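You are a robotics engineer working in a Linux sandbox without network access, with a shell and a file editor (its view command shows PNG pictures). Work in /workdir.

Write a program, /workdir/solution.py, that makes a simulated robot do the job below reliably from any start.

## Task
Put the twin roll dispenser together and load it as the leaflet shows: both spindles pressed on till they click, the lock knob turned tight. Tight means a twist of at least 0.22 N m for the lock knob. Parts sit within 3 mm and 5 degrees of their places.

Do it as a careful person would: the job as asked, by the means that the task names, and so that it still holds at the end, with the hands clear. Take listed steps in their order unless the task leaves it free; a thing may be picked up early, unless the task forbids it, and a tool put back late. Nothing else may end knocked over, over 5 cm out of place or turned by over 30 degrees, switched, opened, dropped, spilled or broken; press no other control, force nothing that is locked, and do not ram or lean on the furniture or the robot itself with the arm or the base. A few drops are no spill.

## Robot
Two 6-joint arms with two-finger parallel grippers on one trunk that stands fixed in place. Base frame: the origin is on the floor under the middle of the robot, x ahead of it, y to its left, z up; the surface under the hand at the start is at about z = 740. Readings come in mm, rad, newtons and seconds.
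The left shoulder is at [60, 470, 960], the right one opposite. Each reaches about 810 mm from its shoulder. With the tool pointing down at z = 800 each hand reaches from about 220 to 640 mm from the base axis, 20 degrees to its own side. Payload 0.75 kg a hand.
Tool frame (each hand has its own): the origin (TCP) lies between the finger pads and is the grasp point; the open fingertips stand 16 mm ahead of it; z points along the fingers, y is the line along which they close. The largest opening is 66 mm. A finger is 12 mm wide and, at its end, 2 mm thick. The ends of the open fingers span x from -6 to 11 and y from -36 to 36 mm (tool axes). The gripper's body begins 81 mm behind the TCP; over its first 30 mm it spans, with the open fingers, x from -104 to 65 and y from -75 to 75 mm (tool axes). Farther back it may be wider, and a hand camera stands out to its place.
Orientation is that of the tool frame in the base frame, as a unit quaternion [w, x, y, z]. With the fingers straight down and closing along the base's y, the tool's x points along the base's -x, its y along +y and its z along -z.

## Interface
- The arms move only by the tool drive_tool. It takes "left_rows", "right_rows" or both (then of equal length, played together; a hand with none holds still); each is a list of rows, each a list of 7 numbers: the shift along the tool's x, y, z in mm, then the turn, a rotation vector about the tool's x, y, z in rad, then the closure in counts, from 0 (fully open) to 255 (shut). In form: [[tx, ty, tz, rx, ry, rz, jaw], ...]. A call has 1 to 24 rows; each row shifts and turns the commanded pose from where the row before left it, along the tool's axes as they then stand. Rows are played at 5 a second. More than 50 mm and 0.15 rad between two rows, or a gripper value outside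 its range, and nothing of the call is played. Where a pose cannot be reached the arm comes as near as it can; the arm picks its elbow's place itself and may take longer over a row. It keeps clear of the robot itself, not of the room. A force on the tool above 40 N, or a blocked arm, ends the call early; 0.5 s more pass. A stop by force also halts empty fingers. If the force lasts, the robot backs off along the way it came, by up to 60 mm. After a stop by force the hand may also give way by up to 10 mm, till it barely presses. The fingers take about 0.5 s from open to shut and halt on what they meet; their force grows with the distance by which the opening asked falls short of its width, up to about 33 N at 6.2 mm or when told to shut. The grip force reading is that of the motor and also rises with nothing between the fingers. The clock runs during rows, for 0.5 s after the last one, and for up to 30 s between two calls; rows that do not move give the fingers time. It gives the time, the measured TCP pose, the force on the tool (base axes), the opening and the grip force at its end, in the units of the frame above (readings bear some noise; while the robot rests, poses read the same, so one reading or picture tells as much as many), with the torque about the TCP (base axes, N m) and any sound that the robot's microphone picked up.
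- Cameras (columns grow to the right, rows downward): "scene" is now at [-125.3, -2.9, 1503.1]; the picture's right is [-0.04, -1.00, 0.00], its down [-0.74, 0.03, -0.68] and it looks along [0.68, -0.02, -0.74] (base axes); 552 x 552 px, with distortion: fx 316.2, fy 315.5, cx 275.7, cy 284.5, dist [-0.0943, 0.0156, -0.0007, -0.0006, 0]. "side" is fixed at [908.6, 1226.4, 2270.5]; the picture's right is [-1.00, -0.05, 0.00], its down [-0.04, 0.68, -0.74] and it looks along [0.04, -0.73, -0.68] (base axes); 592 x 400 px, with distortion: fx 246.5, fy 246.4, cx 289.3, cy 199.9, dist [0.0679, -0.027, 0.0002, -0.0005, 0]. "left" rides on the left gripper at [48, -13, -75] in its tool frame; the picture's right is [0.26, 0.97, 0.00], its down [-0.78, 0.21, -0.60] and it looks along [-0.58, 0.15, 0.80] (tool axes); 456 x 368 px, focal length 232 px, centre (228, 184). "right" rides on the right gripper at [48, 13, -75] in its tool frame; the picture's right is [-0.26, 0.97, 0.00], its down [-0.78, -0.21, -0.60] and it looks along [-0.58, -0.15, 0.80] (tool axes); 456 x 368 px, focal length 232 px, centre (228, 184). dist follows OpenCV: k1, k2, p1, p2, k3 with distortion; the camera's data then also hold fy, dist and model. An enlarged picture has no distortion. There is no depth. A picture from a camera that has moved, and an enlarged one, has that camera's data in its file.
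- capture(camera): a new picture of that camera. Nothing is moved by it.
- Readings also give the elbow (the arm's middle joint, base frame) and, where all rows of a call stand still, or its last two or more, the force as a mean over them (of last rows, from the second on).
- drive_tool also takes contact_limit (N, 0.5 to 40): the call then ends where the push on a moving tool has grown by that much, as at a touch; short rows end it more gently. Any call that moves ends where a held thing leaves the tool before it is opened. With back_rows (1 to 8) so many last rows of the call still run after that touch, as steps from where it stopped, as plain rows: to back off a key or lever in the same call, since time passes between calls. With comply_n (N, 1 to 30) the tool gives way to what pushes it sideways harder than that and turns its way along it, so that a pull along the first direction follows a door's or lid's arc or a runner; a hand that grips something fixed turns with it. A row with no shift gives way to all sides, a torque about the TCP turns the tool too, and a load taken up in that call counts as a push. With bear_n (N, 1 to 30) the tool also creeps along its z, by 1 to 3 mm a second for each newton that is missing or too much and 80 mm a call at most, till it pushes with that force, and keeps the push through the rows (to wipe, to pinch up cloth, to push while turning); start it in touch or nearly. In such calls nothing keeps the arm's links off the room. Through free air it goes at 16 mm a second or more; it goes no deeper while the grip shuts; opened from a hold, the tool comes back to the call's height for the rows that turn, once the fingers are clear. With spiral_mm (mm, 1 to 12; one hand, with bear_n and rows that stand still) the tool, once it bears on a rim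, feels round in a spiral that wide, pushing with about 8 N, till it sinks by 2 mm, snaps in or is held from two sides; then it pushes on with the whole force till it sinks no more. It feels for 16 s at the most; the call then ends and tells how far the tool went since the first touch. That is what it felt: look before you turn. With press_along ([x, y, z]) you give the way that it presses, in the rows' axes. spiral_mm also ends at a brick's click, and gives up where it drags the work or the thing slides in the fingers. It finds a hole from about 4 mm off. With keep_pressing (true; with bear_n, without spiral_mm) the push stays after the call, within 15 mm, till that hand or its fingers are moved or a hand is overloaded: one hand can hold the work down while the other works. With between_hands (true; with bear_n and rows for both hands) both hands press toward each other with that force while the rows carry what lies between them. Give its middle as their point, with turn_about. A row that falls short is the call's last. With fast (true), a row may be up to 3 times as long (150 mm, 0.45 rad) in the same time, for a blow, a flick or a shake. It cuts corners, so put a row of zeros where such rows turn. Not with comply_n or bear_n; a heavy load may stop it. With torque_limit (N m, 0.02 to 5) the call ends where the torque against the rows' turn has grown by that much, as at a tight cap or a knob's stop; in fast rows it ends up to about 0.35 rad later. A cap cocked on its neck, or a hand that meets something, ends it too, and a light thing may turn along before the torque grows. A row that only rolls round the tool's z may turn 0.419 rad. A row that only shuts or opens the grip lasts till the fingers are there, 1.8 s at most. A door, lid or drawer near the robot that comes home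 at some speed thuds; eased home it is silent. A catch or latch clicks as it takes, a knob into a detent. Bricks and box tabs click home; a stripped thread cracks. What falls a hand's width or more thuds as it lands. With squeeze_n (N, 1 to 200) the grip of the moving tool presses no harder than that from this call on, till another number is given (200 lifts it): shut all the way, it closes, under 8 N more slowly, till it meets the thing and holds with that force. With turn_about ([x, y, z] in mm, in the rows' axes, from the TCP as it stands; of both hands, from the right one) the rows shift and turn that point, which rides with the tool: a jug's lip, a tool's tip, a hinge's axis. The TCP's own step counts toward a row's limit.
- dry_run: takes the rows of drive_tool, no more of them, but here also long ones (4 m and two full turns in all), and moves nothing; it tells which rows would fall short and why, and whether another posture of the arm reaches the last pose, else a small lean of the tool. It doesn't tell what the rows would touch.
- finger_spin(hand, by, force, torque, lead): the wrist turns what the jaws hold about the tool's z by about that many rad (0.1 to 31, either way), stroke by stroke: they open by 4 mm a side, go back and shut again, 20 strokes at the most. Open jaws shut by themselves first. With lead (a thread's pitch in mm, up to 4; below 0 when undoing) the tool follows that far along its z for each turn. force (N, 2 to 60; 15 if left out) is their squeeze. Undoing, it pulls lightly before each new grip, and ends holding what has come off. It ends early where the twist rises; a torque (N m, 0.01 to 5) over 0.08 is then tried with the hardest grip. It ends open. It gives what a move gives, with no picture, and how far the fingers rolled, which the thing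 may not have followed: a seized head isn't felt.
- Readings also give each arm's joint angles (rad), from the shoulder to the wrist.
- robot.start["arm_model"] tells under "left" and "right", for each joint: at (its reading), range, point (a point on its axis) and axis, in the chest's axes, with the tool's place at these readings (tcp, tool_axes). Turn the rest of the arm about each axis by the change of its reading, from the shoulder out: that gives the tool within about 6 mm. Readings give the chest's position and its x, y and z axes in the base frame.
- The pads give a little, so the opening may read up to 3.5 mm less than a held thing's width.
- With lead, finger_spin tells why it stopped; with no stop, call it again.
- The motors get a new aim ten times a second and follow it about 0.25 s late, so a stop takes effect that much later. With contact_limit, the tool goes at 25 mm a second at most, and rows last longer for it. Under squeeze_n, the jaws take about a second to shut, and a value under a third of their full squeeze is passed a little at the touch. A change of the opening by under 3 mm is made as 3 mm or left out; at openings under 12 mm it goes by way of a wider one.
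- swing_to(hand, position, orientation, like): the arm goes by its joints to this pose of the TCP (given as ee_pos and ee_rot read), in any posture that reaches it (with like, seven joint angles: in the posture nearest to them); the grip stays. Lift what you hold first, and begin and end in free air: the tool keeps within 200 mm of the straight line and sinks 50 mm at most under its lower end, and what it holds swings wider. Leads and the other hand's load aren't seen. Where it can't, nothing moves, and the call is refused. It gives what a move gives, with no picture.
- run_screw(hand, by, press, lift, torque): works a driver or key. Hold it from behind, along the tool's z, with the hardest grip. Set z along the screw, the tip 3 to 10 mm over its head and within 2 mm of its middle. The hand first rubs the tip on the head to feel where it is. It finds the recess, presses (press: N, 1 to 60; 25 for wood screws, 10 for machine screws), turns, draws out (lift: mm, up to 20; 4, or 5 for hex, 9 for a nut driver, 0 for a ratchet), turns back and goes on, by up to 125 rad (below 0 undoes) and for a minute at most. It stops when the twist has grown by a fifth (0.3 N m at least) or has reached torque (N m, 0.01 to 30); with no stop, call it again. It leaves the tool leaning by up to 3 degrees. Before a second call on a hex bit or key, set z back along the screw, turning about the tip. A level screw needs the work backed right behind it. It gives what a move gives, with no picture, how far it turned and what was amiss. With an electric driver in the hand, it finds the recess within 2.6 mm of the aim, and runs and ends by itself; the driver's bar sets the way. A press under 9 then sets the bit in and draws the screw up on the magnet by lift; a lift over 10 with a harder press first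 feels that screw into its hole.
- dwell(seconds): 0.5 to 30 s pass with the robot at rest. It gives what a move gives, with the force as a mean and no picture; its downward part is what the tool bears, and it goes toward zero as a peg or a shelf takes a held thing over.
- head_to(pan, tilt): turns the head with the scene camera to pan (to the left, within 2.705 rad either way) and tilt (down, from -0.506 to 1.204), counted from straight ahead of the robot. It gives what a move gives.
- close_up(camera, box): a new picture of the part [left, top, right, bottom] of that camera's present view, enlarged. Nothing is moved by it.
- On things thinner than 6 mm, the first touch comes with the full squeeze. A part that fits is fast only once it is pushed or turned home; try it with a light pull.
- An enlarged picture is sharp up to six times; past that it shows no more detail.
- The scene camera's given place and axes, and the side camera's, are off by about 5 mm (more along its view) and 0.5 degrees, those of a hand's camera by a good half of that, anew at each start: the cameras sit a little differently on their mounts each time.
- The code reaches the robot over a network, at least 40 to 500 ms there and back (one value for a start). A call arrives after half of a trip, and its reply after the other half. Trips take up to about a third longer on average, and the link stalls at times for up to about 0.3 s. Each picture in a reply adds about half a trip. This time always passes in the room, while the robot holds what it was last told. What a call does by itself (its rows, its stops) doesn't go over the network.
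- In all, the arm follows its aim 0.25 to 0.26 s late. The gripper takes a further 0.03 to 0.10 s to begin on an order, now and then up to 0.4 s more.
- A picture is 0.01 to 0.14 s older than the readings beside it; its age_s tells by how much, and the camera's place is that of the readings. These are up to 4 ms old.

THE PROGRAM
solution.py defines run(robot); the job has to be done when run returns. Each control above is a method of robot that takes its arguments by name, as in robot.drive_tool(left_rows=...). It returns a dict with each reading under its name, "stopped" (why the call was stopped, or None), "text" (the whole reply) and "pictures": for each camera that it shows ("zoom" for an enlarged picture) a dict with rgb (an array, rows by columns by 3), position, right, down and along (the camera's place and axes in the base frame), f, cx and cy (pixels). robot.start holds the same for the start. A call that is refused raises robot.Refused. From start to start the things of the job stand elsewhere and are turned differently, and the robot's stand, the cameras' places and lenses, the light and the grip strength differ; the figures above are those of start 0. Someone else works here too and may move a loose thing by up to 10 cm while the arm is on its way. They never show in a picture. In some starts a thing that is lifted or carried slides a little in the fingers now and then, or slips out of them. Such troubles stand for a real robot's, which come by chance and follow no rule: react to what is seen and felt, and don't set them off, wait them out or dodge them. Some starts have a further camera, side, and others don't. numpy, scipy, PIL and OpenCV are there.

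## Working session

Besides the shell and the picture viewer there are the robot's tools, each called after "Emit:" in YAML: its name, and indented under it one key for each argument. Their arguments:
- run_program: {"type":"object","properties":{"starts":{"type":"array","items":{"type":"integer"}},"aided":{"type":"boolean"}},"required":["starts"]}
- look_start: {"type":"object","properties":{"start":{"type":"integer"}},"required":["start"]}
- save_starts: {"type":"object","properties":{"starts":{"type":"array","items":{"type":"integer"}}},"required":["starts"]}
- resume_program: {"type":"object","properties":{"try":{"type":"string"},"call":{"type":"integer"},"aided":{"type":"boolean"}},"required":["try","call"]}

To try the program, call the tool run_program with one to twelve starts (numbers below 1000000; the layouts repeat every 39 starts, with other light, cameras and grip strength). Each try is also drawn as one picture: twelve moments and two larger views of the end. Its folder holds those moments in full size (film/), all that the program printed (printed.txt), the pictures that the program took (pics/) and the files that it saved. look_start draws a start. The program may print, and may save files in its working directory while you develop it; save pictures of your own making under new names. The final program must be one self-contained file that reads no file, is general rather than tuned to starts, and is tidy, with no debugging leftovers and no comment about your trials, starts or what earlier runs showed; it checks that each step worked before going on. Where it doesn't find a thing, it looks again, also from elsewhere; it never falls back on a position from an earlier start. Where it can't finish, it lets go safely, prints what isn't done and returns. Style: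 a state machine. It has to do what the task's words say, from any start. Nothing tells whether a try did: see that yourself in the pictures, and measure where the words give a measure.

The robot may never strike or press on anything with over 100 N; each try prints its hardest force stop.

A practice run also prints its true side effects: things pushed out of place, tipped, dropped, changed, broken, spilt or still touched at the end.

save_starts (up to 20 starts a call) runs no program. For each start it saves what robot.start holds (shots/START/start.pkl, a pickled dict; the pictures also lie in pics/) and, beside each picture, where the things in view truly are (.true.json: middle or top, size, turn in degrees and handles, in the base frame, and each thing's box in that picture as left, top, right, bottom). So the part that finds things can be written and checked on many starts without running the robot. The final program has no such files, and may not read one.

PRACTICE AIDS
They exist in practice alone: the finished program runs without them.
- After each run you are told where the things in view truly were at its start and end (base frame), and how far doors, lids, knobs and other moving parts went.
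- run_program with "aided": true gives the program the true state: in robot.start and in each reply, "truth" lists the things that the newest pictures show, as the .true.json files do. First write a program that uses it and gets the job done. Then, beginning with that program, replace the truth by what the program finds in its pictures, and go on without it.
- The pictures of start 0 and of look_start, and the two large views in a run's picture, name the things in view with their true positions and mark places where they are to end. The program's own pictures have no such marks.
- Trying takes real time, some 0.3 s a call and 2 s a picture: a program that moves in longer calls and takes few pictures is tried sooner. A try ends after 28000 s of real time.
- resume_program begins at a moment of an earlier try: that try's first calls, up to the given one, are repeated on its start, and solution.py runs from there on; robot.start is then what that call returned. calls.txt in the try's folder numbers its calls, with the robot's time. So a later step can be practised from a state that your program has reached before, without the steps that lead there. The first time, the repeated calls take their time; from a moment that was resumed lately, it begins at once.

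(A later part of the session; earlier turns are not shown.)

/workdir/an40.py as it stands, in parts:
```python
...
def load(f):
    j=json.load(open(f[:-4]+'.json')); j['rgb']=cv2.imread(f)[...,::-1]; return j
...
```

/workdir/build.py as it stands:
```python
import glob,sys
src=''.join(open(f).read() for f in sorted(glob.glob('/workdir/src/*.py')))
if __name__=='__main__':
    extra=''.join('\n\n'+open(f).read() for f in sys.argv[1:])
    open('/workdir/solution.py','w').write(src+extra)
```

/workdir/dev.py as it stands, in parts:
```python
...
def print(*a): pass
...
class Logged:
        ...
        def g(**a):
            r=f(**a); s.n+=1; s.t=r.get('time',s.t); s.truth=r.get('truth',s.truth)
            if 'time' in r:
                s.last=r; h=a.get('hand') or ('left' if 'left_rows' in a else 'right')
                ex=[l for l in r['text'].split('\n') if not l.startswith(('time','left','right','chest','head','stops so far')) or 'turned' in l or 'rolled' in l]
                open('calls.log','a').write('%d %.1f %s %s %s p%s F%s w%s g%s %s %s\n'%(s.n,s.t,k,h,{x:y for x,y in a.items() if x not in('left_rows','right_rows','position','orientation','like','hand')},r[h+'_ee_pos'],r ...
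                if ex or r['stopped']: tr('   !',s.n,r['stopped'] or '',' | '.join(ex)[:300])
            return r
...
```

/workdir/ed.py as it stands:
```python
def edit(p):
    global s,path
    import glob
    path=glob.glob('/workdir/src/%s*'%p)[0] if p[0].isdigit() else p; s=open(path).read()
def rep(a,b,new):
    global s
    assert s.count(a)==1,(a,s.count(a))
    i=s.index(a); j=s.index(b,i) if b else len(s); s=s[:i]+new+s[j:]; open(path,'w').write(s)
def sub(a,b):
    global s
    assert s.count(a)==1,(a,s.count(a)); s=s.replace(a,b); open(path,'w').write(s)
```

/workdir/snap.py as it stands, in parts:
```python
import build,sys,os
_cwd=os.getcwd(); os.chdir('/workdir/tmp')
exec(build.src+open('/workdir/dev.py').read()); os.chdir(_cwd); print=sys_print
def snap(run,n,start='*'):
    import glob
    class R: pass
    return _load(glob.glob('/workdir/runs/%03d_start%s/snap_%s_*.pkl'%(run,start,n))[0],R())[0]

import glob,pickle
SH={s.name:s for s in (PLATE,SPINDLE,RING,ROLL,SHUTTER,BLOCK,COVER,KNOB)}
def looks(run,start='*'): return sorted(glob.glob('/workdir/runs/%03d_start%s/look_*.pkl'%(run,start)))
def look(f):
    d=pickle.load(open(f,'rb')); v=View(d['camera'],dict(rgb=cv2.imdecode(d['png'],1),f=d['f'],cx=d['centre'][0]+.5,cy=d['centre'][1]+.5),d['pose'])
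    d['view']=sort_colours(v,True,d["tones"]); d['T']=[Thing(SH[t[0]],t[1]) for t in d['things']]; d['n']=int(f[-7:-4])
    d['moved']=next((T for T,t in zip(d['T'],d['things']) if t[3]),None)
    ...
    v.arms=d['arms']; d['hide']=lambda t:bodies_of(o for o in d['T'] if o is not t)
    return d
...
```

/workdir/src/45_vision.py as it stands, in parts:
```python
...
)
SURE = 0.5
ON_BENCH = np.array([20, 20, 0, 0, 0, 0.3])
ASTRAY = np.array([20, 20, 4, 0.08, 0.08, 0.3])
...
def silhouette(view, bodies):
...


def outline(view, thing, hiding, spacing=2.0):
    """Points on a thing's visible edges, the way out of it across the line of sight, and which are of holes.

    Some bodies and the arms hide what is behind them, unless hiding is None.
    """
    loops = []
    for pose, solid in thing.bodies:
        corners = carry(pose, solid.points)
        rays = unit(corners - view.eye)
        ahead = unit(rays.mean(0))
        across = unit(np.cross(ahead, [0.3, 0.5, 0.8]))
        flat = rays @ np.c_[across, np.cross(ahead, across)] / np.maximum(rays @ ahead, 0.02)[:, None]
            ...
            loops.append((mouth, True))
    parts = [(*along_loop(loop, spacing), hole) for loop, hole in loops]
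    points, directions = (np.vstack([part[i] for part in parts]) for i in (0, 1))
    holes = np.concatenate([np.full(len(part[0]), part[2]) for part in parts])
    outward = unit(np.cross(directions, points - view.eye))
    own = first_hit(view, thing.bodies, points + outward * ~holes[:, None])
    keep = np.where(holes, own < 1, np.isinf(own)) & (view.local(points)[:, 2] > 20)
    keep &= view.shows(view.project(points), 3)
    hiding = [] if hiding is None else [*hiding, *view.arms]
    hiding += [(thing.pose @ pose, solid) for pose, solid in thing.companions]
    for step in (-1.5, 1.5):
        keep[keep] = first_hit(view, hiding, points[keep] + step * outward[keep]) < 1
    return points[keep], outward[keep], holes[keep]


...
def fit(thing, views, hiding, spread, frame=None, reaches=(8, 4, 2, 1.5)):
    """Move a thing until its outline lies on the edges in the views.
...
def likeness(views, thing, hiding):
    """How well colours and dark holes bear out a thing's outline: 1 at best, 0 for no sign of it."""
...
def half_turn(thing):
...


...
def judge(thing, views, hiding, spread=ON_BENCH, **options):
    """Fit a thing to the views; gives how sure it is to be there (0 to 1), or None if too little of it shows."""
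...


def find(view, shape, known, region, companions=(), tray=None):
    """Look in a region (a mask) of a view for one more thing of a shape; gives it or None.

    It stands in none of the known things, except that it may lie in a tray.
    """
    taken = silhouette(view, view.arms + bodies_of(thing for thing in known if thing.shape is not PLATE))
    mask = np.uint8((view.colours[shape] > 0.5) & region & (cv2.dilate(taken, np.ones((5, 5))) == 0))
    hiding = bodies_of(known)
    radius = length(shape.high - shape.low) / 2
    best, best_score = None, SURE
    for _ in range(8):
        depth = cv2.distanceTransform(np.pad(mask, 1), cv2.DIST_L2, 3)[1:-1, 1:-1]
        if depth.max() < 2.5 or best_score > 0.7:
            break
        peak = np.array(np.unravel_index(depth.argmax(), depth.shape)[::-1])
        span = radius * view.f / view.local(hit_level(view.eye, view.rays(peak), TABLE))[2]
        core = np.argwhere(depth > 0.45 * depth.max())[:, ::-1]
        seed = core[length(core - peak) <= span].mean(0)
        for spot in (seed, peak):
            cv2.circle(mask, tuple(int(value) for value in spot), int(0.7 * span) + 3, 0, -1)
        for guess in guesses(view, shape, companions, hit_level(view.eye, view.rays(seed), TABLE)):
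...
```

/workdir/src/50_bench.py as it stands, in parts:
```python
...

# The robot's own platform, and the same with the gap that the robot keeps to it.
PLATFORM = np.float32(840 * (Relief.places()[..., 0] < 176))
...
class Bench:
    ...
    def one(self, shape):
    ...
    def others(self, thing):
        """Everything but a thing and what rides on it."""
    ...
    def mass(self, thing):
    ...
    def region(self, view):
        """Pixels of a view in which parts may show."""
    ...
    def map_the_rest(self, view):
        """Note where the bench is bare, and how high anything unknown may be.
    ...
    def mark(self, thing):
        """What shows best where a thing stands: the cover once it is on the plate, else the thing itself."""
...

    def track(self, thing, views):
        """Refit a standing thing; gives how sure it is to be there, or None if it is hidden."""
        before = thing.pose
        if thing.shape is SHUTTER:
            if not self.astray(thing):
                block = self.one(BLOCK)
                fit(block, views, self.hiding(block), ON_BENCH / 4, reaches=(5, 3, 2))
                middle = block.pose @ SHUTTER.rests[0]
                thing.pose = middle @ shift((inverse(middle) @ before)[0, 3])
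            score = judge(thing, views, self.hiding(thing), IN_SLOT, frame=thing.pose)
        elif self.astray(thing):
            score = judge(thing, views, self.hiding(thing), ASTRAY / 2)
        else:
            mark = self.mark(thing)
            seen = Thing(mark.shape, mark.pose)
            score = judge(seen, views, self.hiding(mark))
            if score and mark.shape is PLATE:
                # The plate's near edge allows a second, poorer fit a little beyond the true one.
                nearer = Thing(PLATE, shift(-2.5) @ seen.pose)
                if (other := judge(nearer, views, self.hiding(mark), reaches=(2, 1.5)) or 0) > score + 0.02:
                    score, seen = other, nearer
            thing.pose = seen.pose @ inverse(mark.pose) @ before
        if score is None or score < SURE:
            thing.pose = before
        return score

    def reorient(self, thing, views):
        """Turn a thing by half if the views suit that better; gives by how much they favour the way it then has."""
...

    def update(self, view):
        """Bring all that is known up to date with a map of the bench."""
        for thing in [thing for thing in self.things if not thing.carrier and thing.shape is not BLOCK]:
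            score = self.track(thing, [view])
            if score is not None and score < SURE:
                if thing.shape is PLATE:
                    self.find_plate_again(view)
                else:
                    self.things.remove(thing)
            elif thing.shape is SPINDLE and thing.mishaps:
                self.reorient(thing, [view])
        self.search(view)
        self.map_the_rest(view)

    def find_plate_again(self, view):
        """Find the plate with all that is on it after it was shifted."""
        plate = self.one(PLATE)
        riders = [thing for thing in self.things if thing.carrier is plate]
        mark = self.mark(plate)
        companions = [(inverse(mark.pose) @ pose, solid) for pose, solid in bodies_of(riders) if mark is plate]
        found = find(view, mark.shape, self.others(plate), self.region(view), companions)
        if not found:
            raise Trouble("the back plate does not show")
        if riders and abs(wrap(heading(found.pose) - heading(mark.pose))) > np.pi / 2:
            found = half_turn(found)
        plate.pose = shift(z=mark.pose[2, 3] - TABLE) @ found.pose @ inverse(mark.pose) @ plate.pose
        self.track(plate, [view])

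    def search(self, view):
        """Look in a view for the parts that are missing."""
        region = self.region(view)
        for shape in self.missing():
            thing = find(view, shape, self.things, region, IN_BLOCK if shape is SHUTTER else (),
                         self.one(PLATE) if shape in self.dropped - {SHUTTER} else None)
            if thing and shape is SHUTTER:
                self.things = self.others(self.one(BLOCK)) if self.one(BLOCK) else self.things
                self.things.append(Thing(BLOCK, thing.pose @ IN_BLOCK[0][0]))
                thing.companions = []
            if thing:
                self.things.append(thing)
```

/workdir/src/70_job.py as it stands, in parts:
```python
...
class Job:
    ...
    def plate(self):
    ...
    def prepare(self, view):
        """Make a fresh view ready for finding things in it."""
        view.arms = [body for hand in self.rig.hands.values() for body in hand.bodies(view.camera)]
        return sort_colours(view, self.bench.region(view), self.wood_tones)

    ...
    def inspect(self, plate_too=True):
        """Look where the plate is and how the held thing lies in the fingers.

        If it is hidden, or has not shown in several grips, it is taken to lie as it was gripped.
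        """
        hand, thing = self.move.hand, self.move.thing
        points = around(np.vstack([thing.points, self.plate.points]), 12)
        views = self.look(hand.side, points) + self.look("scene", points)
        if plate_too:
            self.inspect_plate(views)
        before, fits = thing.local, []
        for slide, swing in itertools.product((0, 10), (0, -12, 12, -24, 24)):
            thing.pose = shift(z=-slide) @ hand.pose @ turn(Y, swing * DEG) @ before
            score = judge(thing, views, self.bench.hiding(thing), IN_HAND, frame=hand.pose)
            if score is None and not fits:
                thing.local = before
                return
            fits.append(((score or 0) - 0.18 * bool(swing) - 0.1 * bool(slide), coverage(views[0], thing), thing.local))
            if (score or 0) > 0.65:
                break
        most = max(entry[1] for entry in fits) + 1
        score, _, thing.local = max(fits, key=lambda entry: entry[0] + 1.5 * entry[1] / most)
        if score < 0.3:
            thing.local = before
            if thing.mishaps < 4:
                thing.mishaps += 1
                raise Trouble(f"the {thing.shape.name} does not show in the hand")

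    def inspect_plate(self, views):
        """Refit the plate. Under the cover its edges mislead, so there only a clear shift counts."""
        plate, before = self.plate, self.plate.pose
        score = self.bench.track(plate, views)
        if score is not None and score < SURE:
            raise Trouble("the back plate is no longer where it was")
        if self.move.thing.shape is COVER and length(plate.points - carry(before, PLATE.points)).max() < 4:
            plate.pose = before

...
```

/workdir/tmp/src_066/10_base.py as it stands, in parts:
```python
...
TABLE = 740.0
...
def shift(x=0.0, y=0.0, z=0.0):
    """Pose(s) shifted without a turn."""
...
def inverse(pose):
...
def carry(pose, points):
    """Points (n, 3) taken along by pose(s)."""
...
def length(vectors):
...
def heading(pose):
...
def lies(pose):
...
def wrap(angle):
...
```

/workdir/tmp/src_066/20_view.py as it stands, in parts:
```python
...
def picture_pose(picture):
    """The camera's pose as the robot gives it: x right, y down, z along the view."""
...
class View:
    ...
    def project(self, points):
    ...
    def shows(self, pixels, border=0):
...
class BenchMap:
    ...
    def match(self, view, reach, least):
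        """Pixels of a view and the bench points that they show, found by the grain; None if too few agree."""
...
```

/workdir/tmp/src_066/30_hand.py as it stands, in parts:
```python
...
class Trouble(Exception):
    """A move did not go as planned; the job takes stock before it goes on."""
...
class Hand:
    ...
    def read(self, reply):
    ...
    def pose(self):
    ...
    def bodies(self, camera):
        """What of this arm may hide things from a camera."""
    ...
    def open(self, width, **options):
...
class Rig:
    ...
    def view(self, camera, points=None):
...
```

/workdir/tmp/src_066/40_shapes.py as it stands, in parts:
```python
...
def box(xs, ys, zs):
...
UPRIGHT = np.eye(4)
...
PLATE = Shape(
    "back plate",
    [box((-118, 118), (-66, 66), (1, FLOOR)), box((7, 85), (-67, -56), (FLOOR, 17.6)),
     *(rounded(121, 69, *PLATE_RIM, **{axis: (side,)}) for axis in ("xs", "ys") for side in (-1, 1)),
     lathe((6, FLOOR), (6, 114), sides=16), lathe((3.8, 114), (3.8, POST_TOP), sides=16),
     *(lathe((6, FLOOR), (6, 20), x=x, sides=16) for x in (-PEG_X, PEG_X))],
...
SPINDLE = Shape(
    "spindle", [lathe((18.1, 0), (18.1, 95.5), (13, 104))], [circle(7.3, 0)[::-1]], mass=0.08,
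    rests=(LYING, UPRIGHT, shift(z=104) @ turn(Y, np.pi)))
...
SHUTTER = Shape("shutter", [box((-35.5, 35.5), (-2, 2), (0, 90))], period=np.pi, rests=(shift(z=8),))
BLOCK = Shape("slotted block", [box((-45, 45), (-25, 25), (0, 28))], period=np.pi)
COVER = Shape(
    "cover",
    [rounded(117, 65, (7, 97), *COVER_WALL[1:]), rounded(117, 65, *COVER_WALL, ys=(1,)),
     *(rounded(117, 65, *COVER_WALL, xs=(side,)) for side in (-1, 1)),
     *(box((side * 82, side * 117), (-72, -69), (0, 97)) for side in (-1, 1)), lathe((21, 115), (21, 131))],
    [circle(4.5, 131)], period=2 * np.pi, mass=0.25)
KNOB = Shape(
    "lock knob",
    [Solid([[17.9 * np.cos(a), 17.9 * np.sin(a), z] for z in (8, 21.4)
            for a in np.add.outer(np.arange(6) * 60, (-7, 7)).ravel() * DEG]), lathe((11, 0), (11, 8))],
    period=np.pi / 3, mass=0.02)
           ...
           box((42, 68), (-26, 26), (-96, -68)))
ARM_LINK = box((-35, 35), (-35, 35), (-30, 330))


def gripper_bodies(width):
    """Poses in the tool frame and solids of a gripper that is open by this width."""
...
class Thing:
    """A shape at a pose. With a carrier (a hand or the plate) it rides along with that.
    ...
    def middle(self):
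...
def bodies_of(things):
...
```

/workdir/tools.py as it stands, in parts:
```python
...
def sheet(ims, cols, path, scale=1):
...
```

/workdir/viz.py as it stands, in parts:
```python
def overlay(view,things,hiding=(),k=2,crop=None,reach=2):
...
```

View /workdir/tmp/a.png

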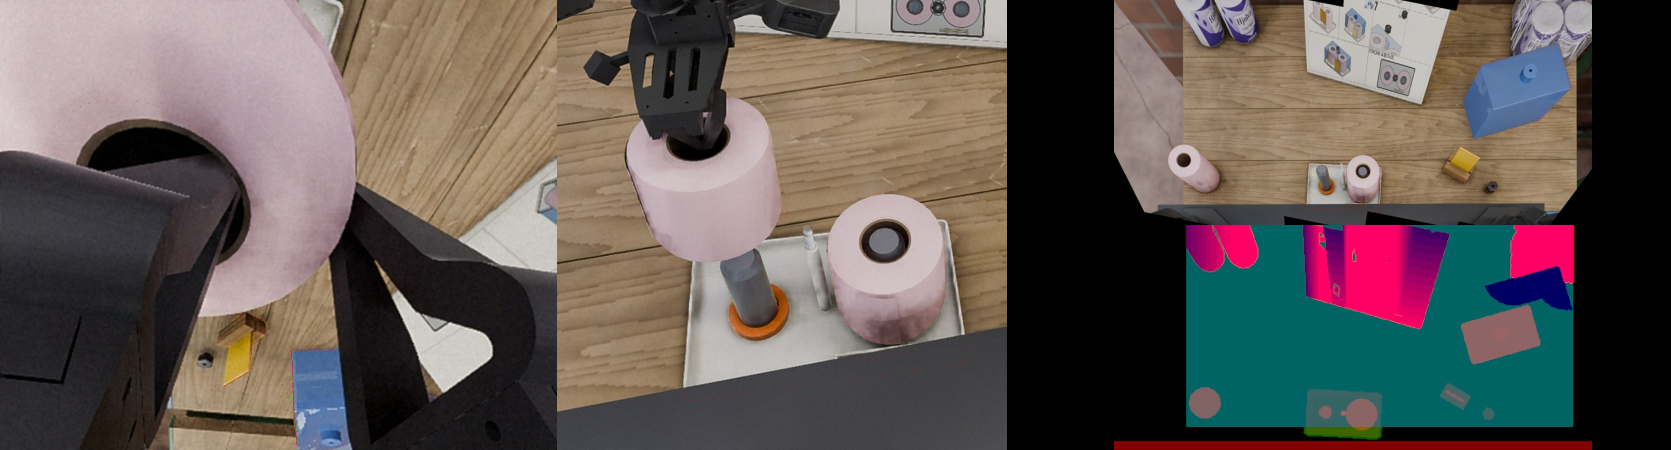

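```bash
cd /workdir; sed -n 1,58p src/20_view.py; cat > an57.py <<'E'
from snap import *
import pickle
for s in (0,3,7,12,20,30):
    d=pickle.load(open('shots/%d/start.pkl'%s,'rb')); p=d['pictures']['scene']
    K=np.array([[p['f'],0,p['cx']],[0,p.get('fy',p['f']),p['cy']],[0,0,1]]); rgb=cv2.undistort(p['rgb'][...,:3],K,np.array(p['dist']))
    P=picture_pose(p); out=[]
    for y in (-560,-500,-400,-150,0,150,400,500,560):
        xs=np.arange(120,240,.5); pts=np.c_[xs,xs*0+y,xs*0+840]; L=carry(inverse(P),pts); uv=(L[:,:2]/L[:,2:]*K[[0,1],[0,1]]+K[:2,2]-.5).astype(np.float32)
        v=cv2.remap(rgb,uv[None,:,0],uv[None,:,1],cv2.INTER_LINEAR)[0].astype(float); g=length(np.gradient(gaussian_filter1d(v,2,axis=0),axis=0)); out.append(xs[g.argmax()])
    print(s,P[:3,3].round(),out)
E
python3 an57.py
```

```text
# -------------------------------------------------------------------- views

WOOD_TONE = np.array([0.17, -0.25])


def picture_pose(picture):
    """The camera's pose as the robot gives it: x right, y down, z along the view."""
    u, _, v = np.linalg.svd(np.array([picture["right"], picture["down"], picture["along"]]).T)
    return make_pose(u @ v, picture["position"])


class View:
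    """An undistorted picture together with its camera's pose and the bodies of the arms as they then stood."""

    def __init__(self, camera, picture, pose):
        self.camera, self.pose = camera, pose
        self.rgb = np.ascontiguousarray(picture["rgb"][..., :3])
        self.f = picture["f"]
        self.centre = np.array([picture["cx"], picture["cy"]]) - 0.5
        self.size = np.array(self.rgb.shape[1::-1])
        self.colours, self.arms = None, []

    @property
    def eye(self):
        return self.pose[:3, 3]

    def local(self, points):
        return (points - self.eye) @ self.pose[:3, :3]

    def project(self, points):
        local = self.local(points)
        return self.f * local[..., :2] / np.maximum(local[..., 2:], 1e-3) + self.centre

    def shows(self, pixels, border=0):
        return ((pixels >= border) & (pixels <= self.size - 1 - border)).all(-1)

    def rays(self, pixels):
        flat = (pixels - self.centre) / self.f
        return np.concatenate([flat, np.ones_like(flat[..., :1])], -1) @ self.pose[:3, :3].T

    def adjust(self, pixels, points):
        """Move the camera until some points show at some pixels."""
        start = self.pose

        def misses(step):
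            self.pose = start @ nudge(step)
            return (self.project(points) - pixels).ravel()

        misses(least_squares(misses, np.zeros(6), loss="soft_l1", f_scale=0.3,
                             x_scale=[1, 1, 1, 0.005, 0.005, 0.005]).x)


def hit_level(eye, rays, height):
    return eye + rays * (height - eye[2]) / rays[..., 2:]


0 [-125.   -3. 1503.] [np.float64(175.5), np.float64(177.0), np.float64(177.0), np.float64(180.0), np.float64(181.0), np.float64(182.0), np.float64(196.0), np.float64(175.0), np.float64(144.0)]
3 [-131.   -7. 1495.] [np.float64(228.5), np.float64(220.5), np.float64(219.5), np.float64(221.5), np.float64(222.0), np.float64(222.5), np.float64(172.5), np.float64(173.0), np.float64(173.0)]
7 [-136.   -5. 1489.] [np.float64(176.0), np.float64(176.5), np.float64(177.5), np.float64(178.0), np.float64(178.5), np.float64(180.0), np.float64(180.5), np.float64(194.5), np.float64(212.0)]
12 [-129.   -3. 1497.] [np.float64(191.5), np.float64(205.5), np.float64(193.0), np.float64(195.5), np.float64(196.5), np.float64(197.0), np.float64(198.5), np.float64(157.5), np.float64(201.0)]
20 [-125.    1. 1503.] [np.float64(177.0), np.float64(178.5), np.float64(179.0), np.float64(179.0), np.float64(180.5), np.float64(182.0), np.float64(182.5), np.float64(174.5), np.float64(175.5)]
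30 [-132.   -1. 1494.] [np.float64(226.0), np.float64(226.0), np.float64(228.0), np.float64(227.5), np.float64(229.0), np.float64(228.0), np.float64(228.0), np.float64(178.0), np.float64(178.5)]
```

```bash
cd /workdir; cat > e.py <<'E'
from ed import *
edit('20')
sub("and the bodies of the arms as they then stood.","and the robot's own bodies as they then stood.")
sub("self.colours, self.arms = None, []","self.colours, self.robot = None, []")
edit('40')
sub("ARM_LINK = box((-35, 35), (-35, 35), (-30, 330))\n","ARM_LINK = box((-35, 35), (-35, 35), (-30, 330))\nDECK = box((60, 183), (-520, 520), (830, 840))\n")
edit('45')
sub("Some bodies and the arms hide","Some bodies and the robot hide")
sub("*view.arms]","*view.robot]")
sub("silhouette(view, view.arms +","silhouette(view, view.robot +")
edit('50')
sub("view.arms +","view.robot +")
sub("# The robot's own platform, and the same with the gap that the robot keeps to it.","# The heights of the robot's own deck, and the same with the gap that the robot keeps to it.")
sub('''                if thing.shape is PLATE:
                    self.find_plate_again(view)
                else:
                    self.things.remove(thing)
''','''                if thing.shape is not PLATE:
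                    self.things.remove(thing)
                elif not self.find_plate_again(view) and score < FAINT:
                    raise Trouble("the back plate does not show")
''')
rep('        """Find the plate with all that is on it after it was shifted."""','        plate = ','''        """Find the plate with all that is on it after it was shifted; gives whether it shows."""
''')
rep('        if not found:\n','    def search','''        if found:
            if riders and abs(wrap(heading(found.pose) - heading(mark.pose))) > np.pi / 2:
                found = half_turn(found)
            plate.pose = shift(z=mark.pose[2, 3] - TABLE) @ found.pose @ inverse(mark.pose) @ plate.pose
            self.track(plate, [view])
        return bool(found)

''')
sub("    def track(self, thing, views):\n","    def track(self, thing, views, enough=SURE):\n")
sub('''"""Refit a standing thing; gives how sure it is to be there, or None if it is hidden."""''','''"""Refit a standing thing if that is sure enough; gives how sure it is to be there, or None if it is hidden."""''')
sub("if score is None or score < SURE:\n            thing.pose = before","if score is None or score < enough:\n            thing.pose = before")
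edit('45')
sub("SURE = 0.5\n","# Scores of a fit from which a thing is surely there, and under which it surely is not.\nSURE, FAINT = 0.5, 0.3\n")
edit('70')
sub('''        view.arms = [body for hand in self.rig.hands.values() for body in hand.bodies(view.camera)]
''','''        view.robot = [body for hand in self.rig.hands.values() for body in hand.bodies(view.camera)]
        if view.camera == "scene":
            view.robot.append((UPRIGHT, DECK))
''')
sub("        if score < 0.3:\n","        if score < FAINT:\n")
sub('''        score = self.bench.track(plate, views)
        if score is not None and score < SURE:
''','''        enough = max(SURE - 0.1 * self.move.thing.mishaps, FAINT)
        score = self.bench.track(plate, views, enough)
        if score is not None and score < enough:
''')
E
python3 e.py; grep -n "arms" src/*.py viz.py dev.py snap.py simplan.py
```

```text
src/10_base.py:4:arms on the grain of the bench, finds the parts, carries the back plate to a
src/25_calib.py:6:    """How far the cameras and the arms truly are from where they are read.
src/70_job.py:223:        """Fit the errors of the cameras and the arms to the grain of the bench."""
src/70_job.py:245:        """With the arms out of the way, find where everything stands."""
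snap.py:16:    d['arms']=[(P@p,s) for q,w,P in d['hands'].values() for p,s in gripper_bodies(w)]+[(l,ARM_LINK) for k,(q,w,P) in d['hands'].items() for l in link_poses(k,q)[1:3]]
snap.py:17:    v.arms=d['arms']; d['hide']=lambda t:bodies_of(o for o in d['T'] if o is not t)
```

```bash
cd /workdir; sed -i 's/v.arms=/v.robot=/' snap.py; cat > an58.py <<'E'
import glob,re,pickle,numpy as np,sys
np.set_printoptions(precision=0,suppress=True)
for d in sorted(glob.glob('runs/0[56]*_start*')):
    if int(d[5:8])<54: continue
    try: L=open(d+'/trace.txt').read().split('\n')
    except: continue
    if not L[0].startswith('0 0s'): continue
    prev={}
    for f in sorted(glob.glob(d+'/look_*.pkl')):
        D=pickle.load(open(f,'rb'))
        if D['camera']!='scene' or not D['truth']: continue
        moved=[t[0] for t in D['things'] if t[3]]
        cur={}
        for t in D['truth']: cur.setdefault(t['name'],[]).append(t)
        for name,ts in cur.items():
            for t in ts:
                if name in prev and len(prev[name][0])>=len(ts):
                    p=min(prev[name][0],key=lambda o:np.linalg.norm(np.subtract(o['centre'],t['centre'])))
                    dd=np.subtract(t['centre'],p['centre'])
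                    if 6<np.linalg.norm(dd)<112 and abs(dd[2])<2 and t['centre'][2]<815 and not any(m.split()[-1] in name for m in prev[name][1]) and 'back plate' not in prev[name][1]:
                        print(d[5:],f[-7:-4],name,dd[:2],round(np.linalg.norm(dd)),'yaw',round((t['yaw']-p['yaw']+180)%360-180),'dir',round((np.degrees(np.arctan2(dd[1],dd[0]))-p['yaw']+90)%180-90),moved)
            prev[name]=(ts,moved)
E
python3 an58.py | awk '{k=$1 $2; if(k!=p) print; p=k}' | head -50
```

```text
054_start5 678 shutter [ 3. -9.] 9 yaw 5 dir 17 ['lock knob']
055_start10 377 brake ring [ 26. -80.] 84 yaw -50 dir -74 ['roll']
055_start10 447 brake ring [-3. -7.] 8 yaw 0 dir -65 ['shutter']
055_start11 580 roll spindle [ 6. -2.] 6 yaw 1 dir -12 ['shutter']
055_start14 445 brake ring [-12. -68.] 69 yaw -58 dir -14 ['roll']
055_start15 447 back plate [  2. -73.] 73 yaw -89 dir 44 ['roll']
055_start19 421 brake ring [-14. -28.] 31 yaw 176 dir -18 ['roll']
055_start4 416 brake ring [-46. -54.] 71 yaw -70 dir 75 ['roll']
057_start48 546 brake ring [-1. -6.] 6 yaw 0 dir 80 ['shutter']
057_start55 220 back plate [8. 1.] 8 yaw 0 dir -21 ['brake ring']
057_start61 651 pink toilet roll [1. 7.] 7 yaw 2 dir -41 ['lock knob']
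057_start63 635 back plate [-1. -6.] 6 yaw 2 dir 77 ['shutter']
058_start102 112 back plate [-8. -3.] 9 yaw 0 dir -73 ['shutter']
058_start102 197 back plate [-7. -1.] 7 yaw 0 dir -86 ['shutter']
058_start102 244 back plate [-8. -1.] 8 yaw 1 dir -87 ['shutter']
058_start102 315 back plate [-3. -6.] 7 yaw 0 dir -32 ['shutter']
058_start102 349 back plate [-9. -2.] 9 yaw 0 dir -82 ['shutter']
058_start102 366 back plate [5. 9.] 10 yaw 0 dir -34 ['shutter']
058_start104 352 back plate [-1. -6.] 6 yaw 1 dir 75 ['shutter']
058_start106 327 back plate [7. 0.] 7 yaw 0 dir 13 ['shutter']
058_start107 269 back plate [8. 0.] 8 yaw 1 dir -7 ['shutter']
058_start41 099 dispenser cover [84. 23.] 87 yaw 0 dir 66 ['shutter']
058_start41 241 back plate [-4. -5.] 6 yaw 0 dir -21 ['shutter']
058_start55 279 back plate [-5. -4.] 6 yaw 0 dir -88 ['shutter']
058_start55 327 back plate [-8. -4.] 9 yaw 0 dir 80 ['shutter']
058_start63 146 back plate [4. 5.] 6 yaw -1 dir -43 ['shutter']
059_start125 346 back plate [ 5. -4.] 6 yaw 1 dir 30 ['roll']
059_start129 473 back plate [-5. -4.] 6 yaw 0 dir 27 ['shutter']
059_start129 823 back plate [ -5. -13.] 14 yaw 4 dir 67 ['shutter']
059_start129 898 back plate [-6. -7.] 9 yaw 1 dir 43 ['shutter']
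059_start129 977 back plate [ 1. -6.] 6 yaw 1 dir -88 ['shutter']
059_start142 115 back plate [-43.  55.] 70 yaw -100 dir -59 ['roll']
059_start142 114 back plate [ 43. -55.] 70 yaw 100 dir 41 ['spindle']
060_start137 177 pink toilet roll [6. 2.] 6 yaw 6 dir 20 ['spindle']
060_start142 615 pink toilet roll [-1.  7.] 7 yaw 1 dir 85 ['lock knob']
060_start145 132 back plate [ 4. -6.] 7 yaw 0 dir 68 ['spindle']
060_start145 193 pink toilet roll [0. 7.] 7 yaw -2 dir -13 ['spindle']
060_start146 447 back plate [1. 7.] 7 yaw -1 dir -18 ['shutter']
060_start148 169 dispenser cover [ 34. -45.] 56 yaw 2 dir -65 ['spindle']
061_start159 136 back plate [-10.   0.] 10 yaw 2 dir 16 ['spindle']
061_start160 524 pink toilet roll [ 3. -6.] 7 yaw 0 dir -63 ['lock knob']
061_start167 417 brake ring [ 6. -1.] 6 yaw -1 dir -80 ['shutter']
061_start179 247 back plate [6. 5.] 8 yaw 2 dir 44 ['spindle']
064_start195 247 back plate [-1. -6.] 6 yaw 0 dir -8 ['brake ring']
064_start196 437 brake ring [4. 5.] 6 yaw 0 dir -84 ['shutter']
064_start196 448 brake ring [ 6. -1.] 6 yaw -1 dir 86 ['shutter']
064_start196 543 shutter [6. 1.] 6 yaw 0 dir 87 ['lock knob']
064_start200 553 lock knob [ 69. -11.] 70 yaw -1 dir 34 ['lock knob']
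064_start201 625 pink toilet roll [-1.  6.] 6 yaw -1 dir 72 ['lock knob']
064_start202 087 roll spindle [50. 25.] 56 yaw 12 dir 55 ['spindle']
```

```bash
cd /workdir; cat > an59.py <<'E'
from snap import *
for ns in ((170,171),(394,395)):
  for deck in (0,1):
    D=[look('/workdir/runs/066_start220/look_%03d.pkl'%n) for n in ns]; V=[d['view'] for d in D]; d=D[0]
    V[0].robot=V[0].robot[:0]+[(d['hands']['left'][2]@p,s) for p,s in gripper_bodies(d['hands']['left'][1])][:2]
    if deck: V[1].robot=V[1].robot+[(UPRIGHT,DECK)]
    P=next(t for t in d['T'] if t.shape is PLATE); out=[]
    for dx in (0,15,30,50,80):
        t=Thing(PLATE,P.pose@shift(dx)); out.append(round(judge(t,V,d['hide'](P)),2))
    print(ns,deck,out)
E
python3 an59.py
```

```text
(170, 171) 0 [0.7, 0.37, 0.33, 0.32, 0.28]
(170, 171) 1 [0.96, 0.49, 0.44, 0.44, 0.41]
(394, 395) 0 [0.47, 0.2, 0.12, 0.16, 0.21]
(394, 395) 1 [0.89, 0.28, 0.15, 0.26, 0.29]
```

```bash
cd /workdir; cat > an59.py <<'E'
from snap import *
import collections
R=collections.defaultdict(list)
for st in (214,216,218,221,224):
  F=looks(66,st)
  for f in F:
    d=pickle.load(open(f,'rb'))
    if d['camera']!='scene' or d['state']!='approach': continue
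    d=look(f); v=d['view']; v.robot=v.robot+[(UPRIGHT,DECK)]; P=d['moved']
    if P.shape not in(PLATE,COVER,SPINDLE,SHUTTER): continue
    ax=P.pose[:3,2] if lies(P.pose) else P.pose[:3,0]; out=[]
    for dx in (0,15,30,50,80):
        t=Thing(P.shape,shift(*ax*dx)@P.pose); out.append(judge(t,[v],d['hide'](P)) or 0)
    R[P.shape.name].append(out)
for k,v in R.items(): print(k); print(np.array(v).T)
E
python3 an59.py; grep -h "fit back plate \['s'\]" runs/066*/trace.txt | awk '{print $5}' | sort | uniq -c | tr '\n' ' '
```

```text
back plate
[[0.91 0.78 0.91 0.88 0.94 0.78 0.79 0.93 0.83 0.84 0.88 0.86]
 [0.46 0.51 0.48 0.47 0.6  0.37 0.4  0.58 0.48 0.34 0.51 0.5 ]
 [0.4  0.42 0.43 0.45 0.56 0.31 0.33 0.55 0.48 0.29 0.41 0.42]
 [0.37 0.4  0.37 0.47 0.54 0.34 0.32 0.57 0.51 0.28 0.44 0.43]
 [0.35 0.29 0.34 0.31 0.49 0.36 0.36 0.49 0.47 0.29 0.39 0.4 ]]
spindle
[[0.8  0.82 0.   0.83 0.72 0.83 0.8  0.   0.77 0.81 0.78 0.83 0.63 0.84 0.78]
 [0.48 0.43 0.   0.6  0.44 0.42 0.49 0.   0.44 0.48 0.43 0.59 0.39 0.58 0.47]
 [0.45 0.35 0.   0.47 0.39 0.38 0.39 0.   0.38 0.44 0.32 0.47 0.34 0.48 0.38]
 [0.35 0.23 0.08 0.37 0.31 0.24 0.33 0.1  0.36 0.33 0.32 0.36 0.27 0.28 0.25]
 [0.21 0.15 0.09 0.23 0.21 0.   0.2  0.06 0.32 0.2  0.17 0.24 0.21 0.15 0.13]]
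shutter
[[0.99 0.98 0.98 0.98 0.97]
 [0.33 0.26 0.33 0.24 0.29]
 [0.22 0.24 0.23 0.27 0.18]
 [0.2  0.17 0.15 0.15 0.12]
 [0.13 0.09 0.13 0.12 0.07]]
cover
[[0.99 0.99 0.98 0.97 0.82]
 [0.3  0.99 0.98 0.97 0.82]
 [0.28 0.97 0.42 0.61 0.28]
 [0.27 0.43 0.4  0.57 0.21]
 [0.29 0.36 0.35 0.55 0.21]]
      1 0.07       1 0.35       1 0.52      11 0.53      11 0.54       4 0.58       4 0.59       1 0.71       2 0.73       2 0.74       3 0.75       3 0.76       4 0.77       1 0.78       2 0.79       2 0.80       2 0.82       4 0.83       5 0.84       6 0.85       2 0.86       3 0.87       5 0.88       6 0.89       5 0.90       7 0.91       6 0.92       2 0.94       1 0.95 
```

```bash
cd /workdir; cat > e.py <<'E'
from ed import *
edit('45')
sub("def find(view, shape, known, region, companions=(), tray=None):","def find(view, shape, known, region, companions=(), tray=None, least=SURE):")
sub('''"""Look in a region (a mask) of a view for one more thing of a shape; gives it or None.''','''"""Look in a region (a mask) of a view for one more thing of a shape, with a least score; gives it or None.''')
sub("best, best_score = None, SURE","best, best_score = None, least")
sub("or best_score > 0.7:","or best and best_score > PLAIN:")
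sub("# Scores of a fit from which a thing is surely there, and under which it surely is not.\nSURE, FAINT = 0.5, 0.3\n",
    "# Scores of a fit: beyond doubt, good enough, and too poor for the thing to be there.\nPLAIN, SURE, FAINT = 0.7, 0.5, 0.3\n")
edit('50')
rep("    def update(self, view):","        if found:\n",'''    def update(self, view):
        """Bring all that is known up to date with a map of the bench."""
        for thing in [thing for thing in self.things if not thing.carrier and thing.shape is not BLOCK]:
            score = self.track(thing, [view])
            if score is None:
                continue
            if thing.shape is PLATE:
                self.find_plate_again(view, score)
            elif score < SURE or thing.shape in (COVER, SPINDLE) and self.better_fit(thing, view, score):
                self.things.remove(thing)
            elif thing.shape is SPINDLE and thing.mishaps:
                self.reorient(thing, [view])
        self.search(view)
        self.map_the_rest(view)

    def better_fit(self, thing, view, score):
        """A long thing that was shifted lengthwise still half fits its old place; gives it as it fits much better, or None."""
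        mark = self.mark(thing)
        riders = bodies_of(other for other in self.things if other.carrier is mark)
        return score < PLAIN and find(view, mark.shape, self.others(thing), self.region(view),
                                      [(inverse(mark.pose) @ pose, solid) for pose, solid in riders],
                                      least=max(score + 0.12, SURE))

    def find_plate_again(self, view, score):
        """If the plate was shifted, find it with all that is on it."""
        plate = self.one(PLATE)
        mark, found = self.mark(plate), self.better_fit(plate, view, score)
''')
rep("        if found:\n","    def search",'''        if found:
            if self.mass(plate) > PLATE.mass and abs(wrap(heading(found.pose) - heading(mark.pose))) > np.pi / 2:
                found = half_turn(found)
            plate.pose = shift(z=mark.pose[2, 3] - TABLE) @ found.pose @ inverse(mark.pose) @ plate.pose
            self.track(plate, [view])
        elif score < FAINT:
            raise Trouble("the back plate does not show")

''')
E
python3 e.py; python3 build.py dev.py; sed -n 126,175p src/40_shapes.py
cat > an60.py <<'E'
from snap import *
import time
# shifted beliefs must be put right by update()
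for st,state in ((214,'approach'),(221,'approach')):
  seen=set()
  for f in looks(66,st):
    d=pickle.load(open(f,'rb'))
    if d['camera']!='scene' or d['state']!=state: continue
    d=look(f); P=d['moved']
    n=d['n']-4
    import glob
    g=sorted(glob.glob('/workdir/runs/066_start%d/snap_*_grip.pkl'%st),key=lambda x:abs(int(x.split('_')[-2])-d['n']))[0]
    if P.shape not in (PLATE,COVER,SPINDLE): continue
    J=snap(66,int(g.split('_')[-2]),st); B=J.bench; v=d['view']; v.robot=v.robot+[(UPRIGHT,DECK)]; t=J.move.thing; true=t.pose
    ax=true[:3,2] if lies(true) else true[:3,0]; out=[]
    for dx in (0,20,55):
        t.pose=shift(*ax*dx)@true; sc=B.track(t,[v]); t0=time.time(); fo=B.better_fit(t,v,sc or 0)
        out.append((round(sc or 0,2),fo and round(float(length(fo.middle-carry(true,t.shape.middle[None])[0])),1),round(time.time()-t0,1)))
    print(st,d['n'],t.shape.name,out)
E
python3 an60.py
```

```text
def gripper_bodies(width):
    """Poses in the tool frame and solids of a gripper that is open by this width."""
    fingers = [(np.diag([1, side, 1, 1]) @ shift(y=width / 2), FINGER) for side in (-1, 1)]
    return fingers + [(UPRIGHT, solid) for solid in GRIPPER]


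def skin(bodies, spacing):
    """Points spread over the outsides of some bodies."""
    points = []
    for pose, solid in bodies:
        low, high = solid.points.min(0), solid.points.max(0)
        counts = np.ceil((high - low) / spacing).astype(int) + 1
        grid = np.stack(np.meshgrid(*map(np.linspace, low, high, counts)), -1).reshape(-1, 3)
        depth = (grid @ solid.faces[:, :3].T + solid.faces[:, 3]).max(1)
        points.append(carry(pose, np.vstack([solid.points, grid[(depth < 0.5) & (depth > -0.7 * spacing)]])))
    return np.vstack(points)


class Thing:
    """A shape at a pose. With a carrier (a hand or the plate) it rides along with that.

    companions are bodies, in the thing's own frame, that always go with it and hide parts of it.
    """

    def __init__(self, shape, pose, companions=()):
        self.shape, self.local, self.carrier, self.companions = shape, pose, None, list(companions)
        self.mishaps, self.oriented = 0, shape is not COVER

    @property
    def pose(self):
        return self.local if self.carrier is None else self.carrier.pose @ self.local

    @pose.setter
    def pose(self, pose):
        self.local = pose if self.carrier is None else inverse(self.carrier.pose) @ pose

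    def put_on(self, carrier):
        pose, self.carrier = self.pose, carrier
        self.pose = pose

    @property
    def middle(self):
        return carry(self.pose, self.shape.middle[None])[0]

    @property
    def points(self):
        return carry(self.pose, self.shape.points)

214 63 back plate [(0.91, False, 0.0), (0.45, 0.1, 0.7), (0.38, 0.1, 0.8)]
214 93 spindle [(0.8, False, 0.0), (0.45, 0.0, 0.4), (0.32, 0.0, 0.4)]
214 136 spindle [(0.82, False, 0.0), (0.42, 0.3, 0.3), (0.21, 0.3, 0.3)]
214 161 spindle [(0, None, 0.0), (0, None, 0.0), (0.08, None, 0.0)]
214 340 back plate [(0.78, False, 0.0), (0.46, 0.0, 0.7), (0.32, 0.0, 0.8)]
214 476 cover [(0.99, False, 0.0), (0.3, 0.1, 0.7), (0.28, 0.1, 0.7)]
221 85 back plate [(0.93, False, 0.0), (0.58, 0.0, 0.6), (0.56, 0.0, 0.5)]
221 112 spindle [(0.78, False, 0.0), (0.41, 0.1, 0.6), (0.27, 0.1, 0.6)]
221 152 spindle [(0.83, False, 0.0), (0.5, 0.5, 0.3), (0.36, 0.5, 0.3)]
221 177 spindle [(0.63, None, 0.6), (0.36, 0.3, 0.6), (0.27, 0.3, 0.6)]
221 336 back plate [(0.83, False, 0.0), (0.44, 0.1, 0.5), (0.42, 0.1, 0.5)]
221 459 back plate [(0.84, False, 0.0), (0.33, 0.0, 0.9), (0.3, 0.0, 0.9)]
221 485 cover [(0.97, False, 0.0), (0.97, False, 0.0), (0.59, 0.3, 0.8)]
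```

```bash
cd /workdir; cat > an61.py <<'E'
import glob,re,collections,numpy as np,sys
R=collections.defaultdict(list)
for d in sorted(glob.glob('runs/0[6-9]*_start*')):
    if int(d[5:8])<int(sys.argv[1]): continue
    try: L=open(d+'/trace.txt').read().split('\n')
    except: continue
    state='';best={}
    for l in L+['0 0s end']:
        m=re.match(r'(\d+) \d+s (\w+)',l)
        if m:
            for k,v in best.items(): R[(state,k)].append((v,d[5:].replace('start','')+':'+n))
            state=m[2]; n=m[1]; best={}
        m=re.match(r"   fit (.*?) (\[.*?\]) ([\d.-]+|None)",l)
        if m and m[3]!='None': best[m[1]]=max(best.get(m[1],0),float(m[3]))
for k,v in sorted(R.items()):
    v.sort(); a=np.array([x[0] for x in v])
    print(k,len(v),'med %.2f p5 %.2f'%(np.median(a),np.percentile(a,5)),*['%.2f@%s'%x for x in v if 0.2<x[0] and x[1][:7] not in('065_233','066_220','065_207')][:4])
E
python3 an61.py 60
```

```text
('align', 'back plate') 522 med 0.87 p5 0.62 0.64@061_159:662 0.66@061_159:506 0.67@061_159:707 0.73@061_159:666
('align', 'brake ring') 116 med 0.85 p5 0.76 0.67@066_224:242 0.70@064_202:292 0.71@066_225:313 0.73@061_167:255
('align', 'cover') 111 med 0.94 p5 0.85 0.78@060_143:468 0.82@064_210:611 0.84@064_200:480 0.84@066_224:499
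('align', 'lock knob') 57 med 0.83 p5 0.68 0.62@060_129:520 0.63@061_189:489 0.68@061_179:719 0.68@065_203:544
('align', 'roll') 130 med 0.59 p5 0.33 0.39@064_201:425 0.44@066_233:282 0.45@064_231:479 0.45@065_229:358
('align', 'shutter') 88 med 0.92 p5 0.76 0.61@061_159:506 0.68@061_159:662 0.71@061_159:707 0.75@061_159:452
('align', 'spindle') 125 med 0.73 p5 0.63 0.30@060_145:130 0.62@060_137:185 0.62@064_205:156 0.63@060_137:259
('approach', 'back plate') 124 med 0.90 p5 0.80 0.72@065_229:437 0.77@064_231:437 0.78@061_179:539 0.78@066_214:336
('approach', 'brake ring') 149 med 0.92 p5 0.81 0.73@064_197:212 0.74@060_142:84 0.77@060_143:258 0.78@066_224:187
('approach', 'cover') 57 med 0.93 p5 0.83 0.73@066_224:437 0.82@066_217:502 0.83@061_178:518 0.83@065_203:486
('approach', 'lock knob') 78 med 0.73 p5 0.36 0.50@065_213:504 0.51@065_213:521 0.52@064_195:518 0.54@061_188:564
('approach', 'roll') 174 med 0.84 p5 0.73 0.61@064_198:307 0.73@060_143:367 0.73@060_147:287 0.73@061_178:422
('approach', 'shutter') 56 med 0.95 p5 0.89 0.88@065_199:383 0.88@066_225:464 0.89@061_159:394 0.89@064_210:487
('approach', 'spindle') 183 med 0.77 p5 0.64 0.56@060_137:173 0.60@060_145:117 0.63@060_137:105 0.63@061_175:136
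('check', 'back plate') 283 med 0.87 p5 0.76 0.68@061_159:393 0.69@060_142:440 0.72@064_195:403 0.73@060_142:490
('check', 'brake ring') 116 med 0.94 p5 0.84 0.74@064_204:233 0.76@066_233:232 0.78@066_233:191 0.84@064_200:243
('check', 'cover') 54 med 0.98 p5 0.92 0.86@064_200:548 0.91@060_143:502 0.92@061_175:553 0.92@066_214:532
('check', 'roll') 113 med 0.80 p5 0.70 0.60@061_179:496 0.63@061_179:538 0.64@066_233:308 0.67@060_137:600
('check', 'shutter') 54 med 0.89 p5 0.85 0.75@060_137:647 0.80@064_205:492 0.84@066_224:425 0.85@064_196:447
('confirm_slot', 'back plate') 67 med 0.80 p5 0.63 0.58@061_159:496 0.61@061_159:696 0.61@065_213:419 0.63@061_159:443
('confirm_slot', 'shutter') 67 med 0.91 p5 0.62 0.49@061_159:815 0.55@061_159:652 0.56@061_159:696 0.61@061_159:957
('drop_in', 'cover') 6 med 0.94 p5 0.84 0.82@064_200:498 0.89@060_142:548 0.92@065_212:522 0.96@061_179:670
('lower', 'back plate') 2 med 0.87 p5 0.87 0.87@064_231:450 0.87@065_199:323
('lower', 'spindle') 1 med 0.58 p5 0.58 0.58@064_201:118
('orient', 'cover') 54 med 0.93 p5 0.81 0.79@065_213:440 0.80@064_195:463 0.80@064_209:508 0.82@061_160:419
('regrip', 'lock knob') 432 med 0.87 p5 0.71 0.57@064_198:706 0.59@066_216:592 0.64@066_216:601 0.66@060_129:562
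('survey', 'back plate') 177 med 0.83 p5 0.18 0.21@061_189:374 0.25@064_202:376 0.27@061_192:220 0.28@061_192:180
('survey', 'brake ring') 18 med 0.59 p5 0.40 0.22@066_215:155 0.43@061_192:148 0.51@064_231:125 0.51@064_231:149
('survey', 'cover') 45 med 0.96 p5 0.27 0.86@064_200:688 0.90@066_214:663 0.91@060_142:808 0.91@060_143:629
('survey', 'lock knob') 48 med 0.50 p5 0.45 0.44@065_213:94 0.47@065_213:509 0.47@065_213:74 0.49@061_188:161
('survey', 'roll') 36 med 0.82 p5 0.20 0.21@065_230:378 0.68@065_199:74 0.68@066_225:75 0.71@060_147:74
('survey', 'shutter') 47 med 0.88 p5 0.83 0.83@061_192:180 0.83@061_192:196 0.83@061_192:202 0.83@061_192:232
('survey', 'spindle') 63 med 0.73 p5 0.10 0.24@061_188:226 0.26@066_216:160 0.29@065_213:121 0.29@066_215:74
('thread', 'cover') 55 med 0.95 p5 0.86 0.84@061_189:496 0.84@064_200:584 0.85@061_193:513 0.86@060_143:523
('thread', 'lock knob') 55 med 0.79 p5 0.66 0.61@060_129:529 0.65@066_223:624 0.66@060_142:604 0.66@064_231:663
```

```bash
cd /workdir; awk '/^504 .*approach/{p=1} /^530/{p=0} p{print}' runs/065_start213/trace.txt | cut -c1-140 | head -14; cat > an62.py <<'E'
from snap import *
from tools import sheet
ims=[]
for run,st,n in ((65,213,504),(65,213,521),(64,195,518),(61,188,564)):
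    F=[f for f in looks(run,st) if int(f[-7:-4])>n][:2]; D=[look(f) for f in F]
    print([(t['centre'],t['tilt']) for t in D[1]['truth'] if 'knob' in t['name']],D[0]['moved'].middle)
    for d in D:
        v=d['view']; t=Thing(KNOB,d['moved'].pose); r=fit(t,[v],[],ON_BENCH); print('  ',v.camera,r,likeness([v],t,[]))
        o=overlay(v,[t],[],1); c=v.project(t.middle).astype(int); h=int(35*v.f/length(t.middle-v.eye)); 
        for i in (o,np.uint8(np.dstack([v.colours[KNOB],v.colours['wood']+v.colours['shade'],v.colours[BLOCK]]).clip(0,1)*255)):
            ims.append(cv2.resize(i[max(c[1]-h,0):c[1]+h,max(c[0]-h,0):c[0]+h],(200,200)))
sheet(ims,8,'/workdir/tmp/a.png')
E
python3 an62.py
```

```text
504 989s approach lock knob left seat cost 1.0 pitch 0->0 rise 0
   fit lock knob ['l', 's'] 0.50 [-0.59 -0.02  0.  ] [ 0.    0.   -0.47]
TROUBLE the lock knob is no longer where it was
507 995s recover
509 998s survey
   fit lock knob ['s'] 0.47 [-0.81 -0.49  0.  ] [0.   0.   1.58]
515 1004s check
515 1004s choose
515 1004s search
521 1028s choose
521 1028s approach lock knob left seat cost 1.0 pitch 0->0 rise 0
   fit lock knob ['l', 's'] 0.51 [-0.12  0.06  0.  ] [0.   0.   0.54]
524 1034s grip
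    w 34.40
[([357.0, 662.0, 751.0], 0)] [359.93 661.43 750.7 ]
   left (0.5116348550654948, 144.0) 0.3116655433510055
   scene (0.7577282236172602, 156.0) 0.23140152340802628
[([357.0, 662.0, 751.0], 0)] [359.56 661.29 750.7 ]
   left (0.533396706605951, 144.0) 0.34712261933923905
   scene (0.7557060435796396, 156.0) 0.22947875990603978
[([434.0, 630.0, 751.0], 0)] [434.61 630.87 750.7 ]
   left (0.5057032194195522, 144.0) 0.25885934820447193
   scene (0.8073867085652474, 156.0) 0.28367053632302064
[([407.0, 614.0, 751.0], 0)] [405.99 615.86 750.7 ]
   left (0.46016061342217857, 144.0) 0.3878652194366118
   scene (0.8510165039698283, 150.0) 0.29495857149362564
```

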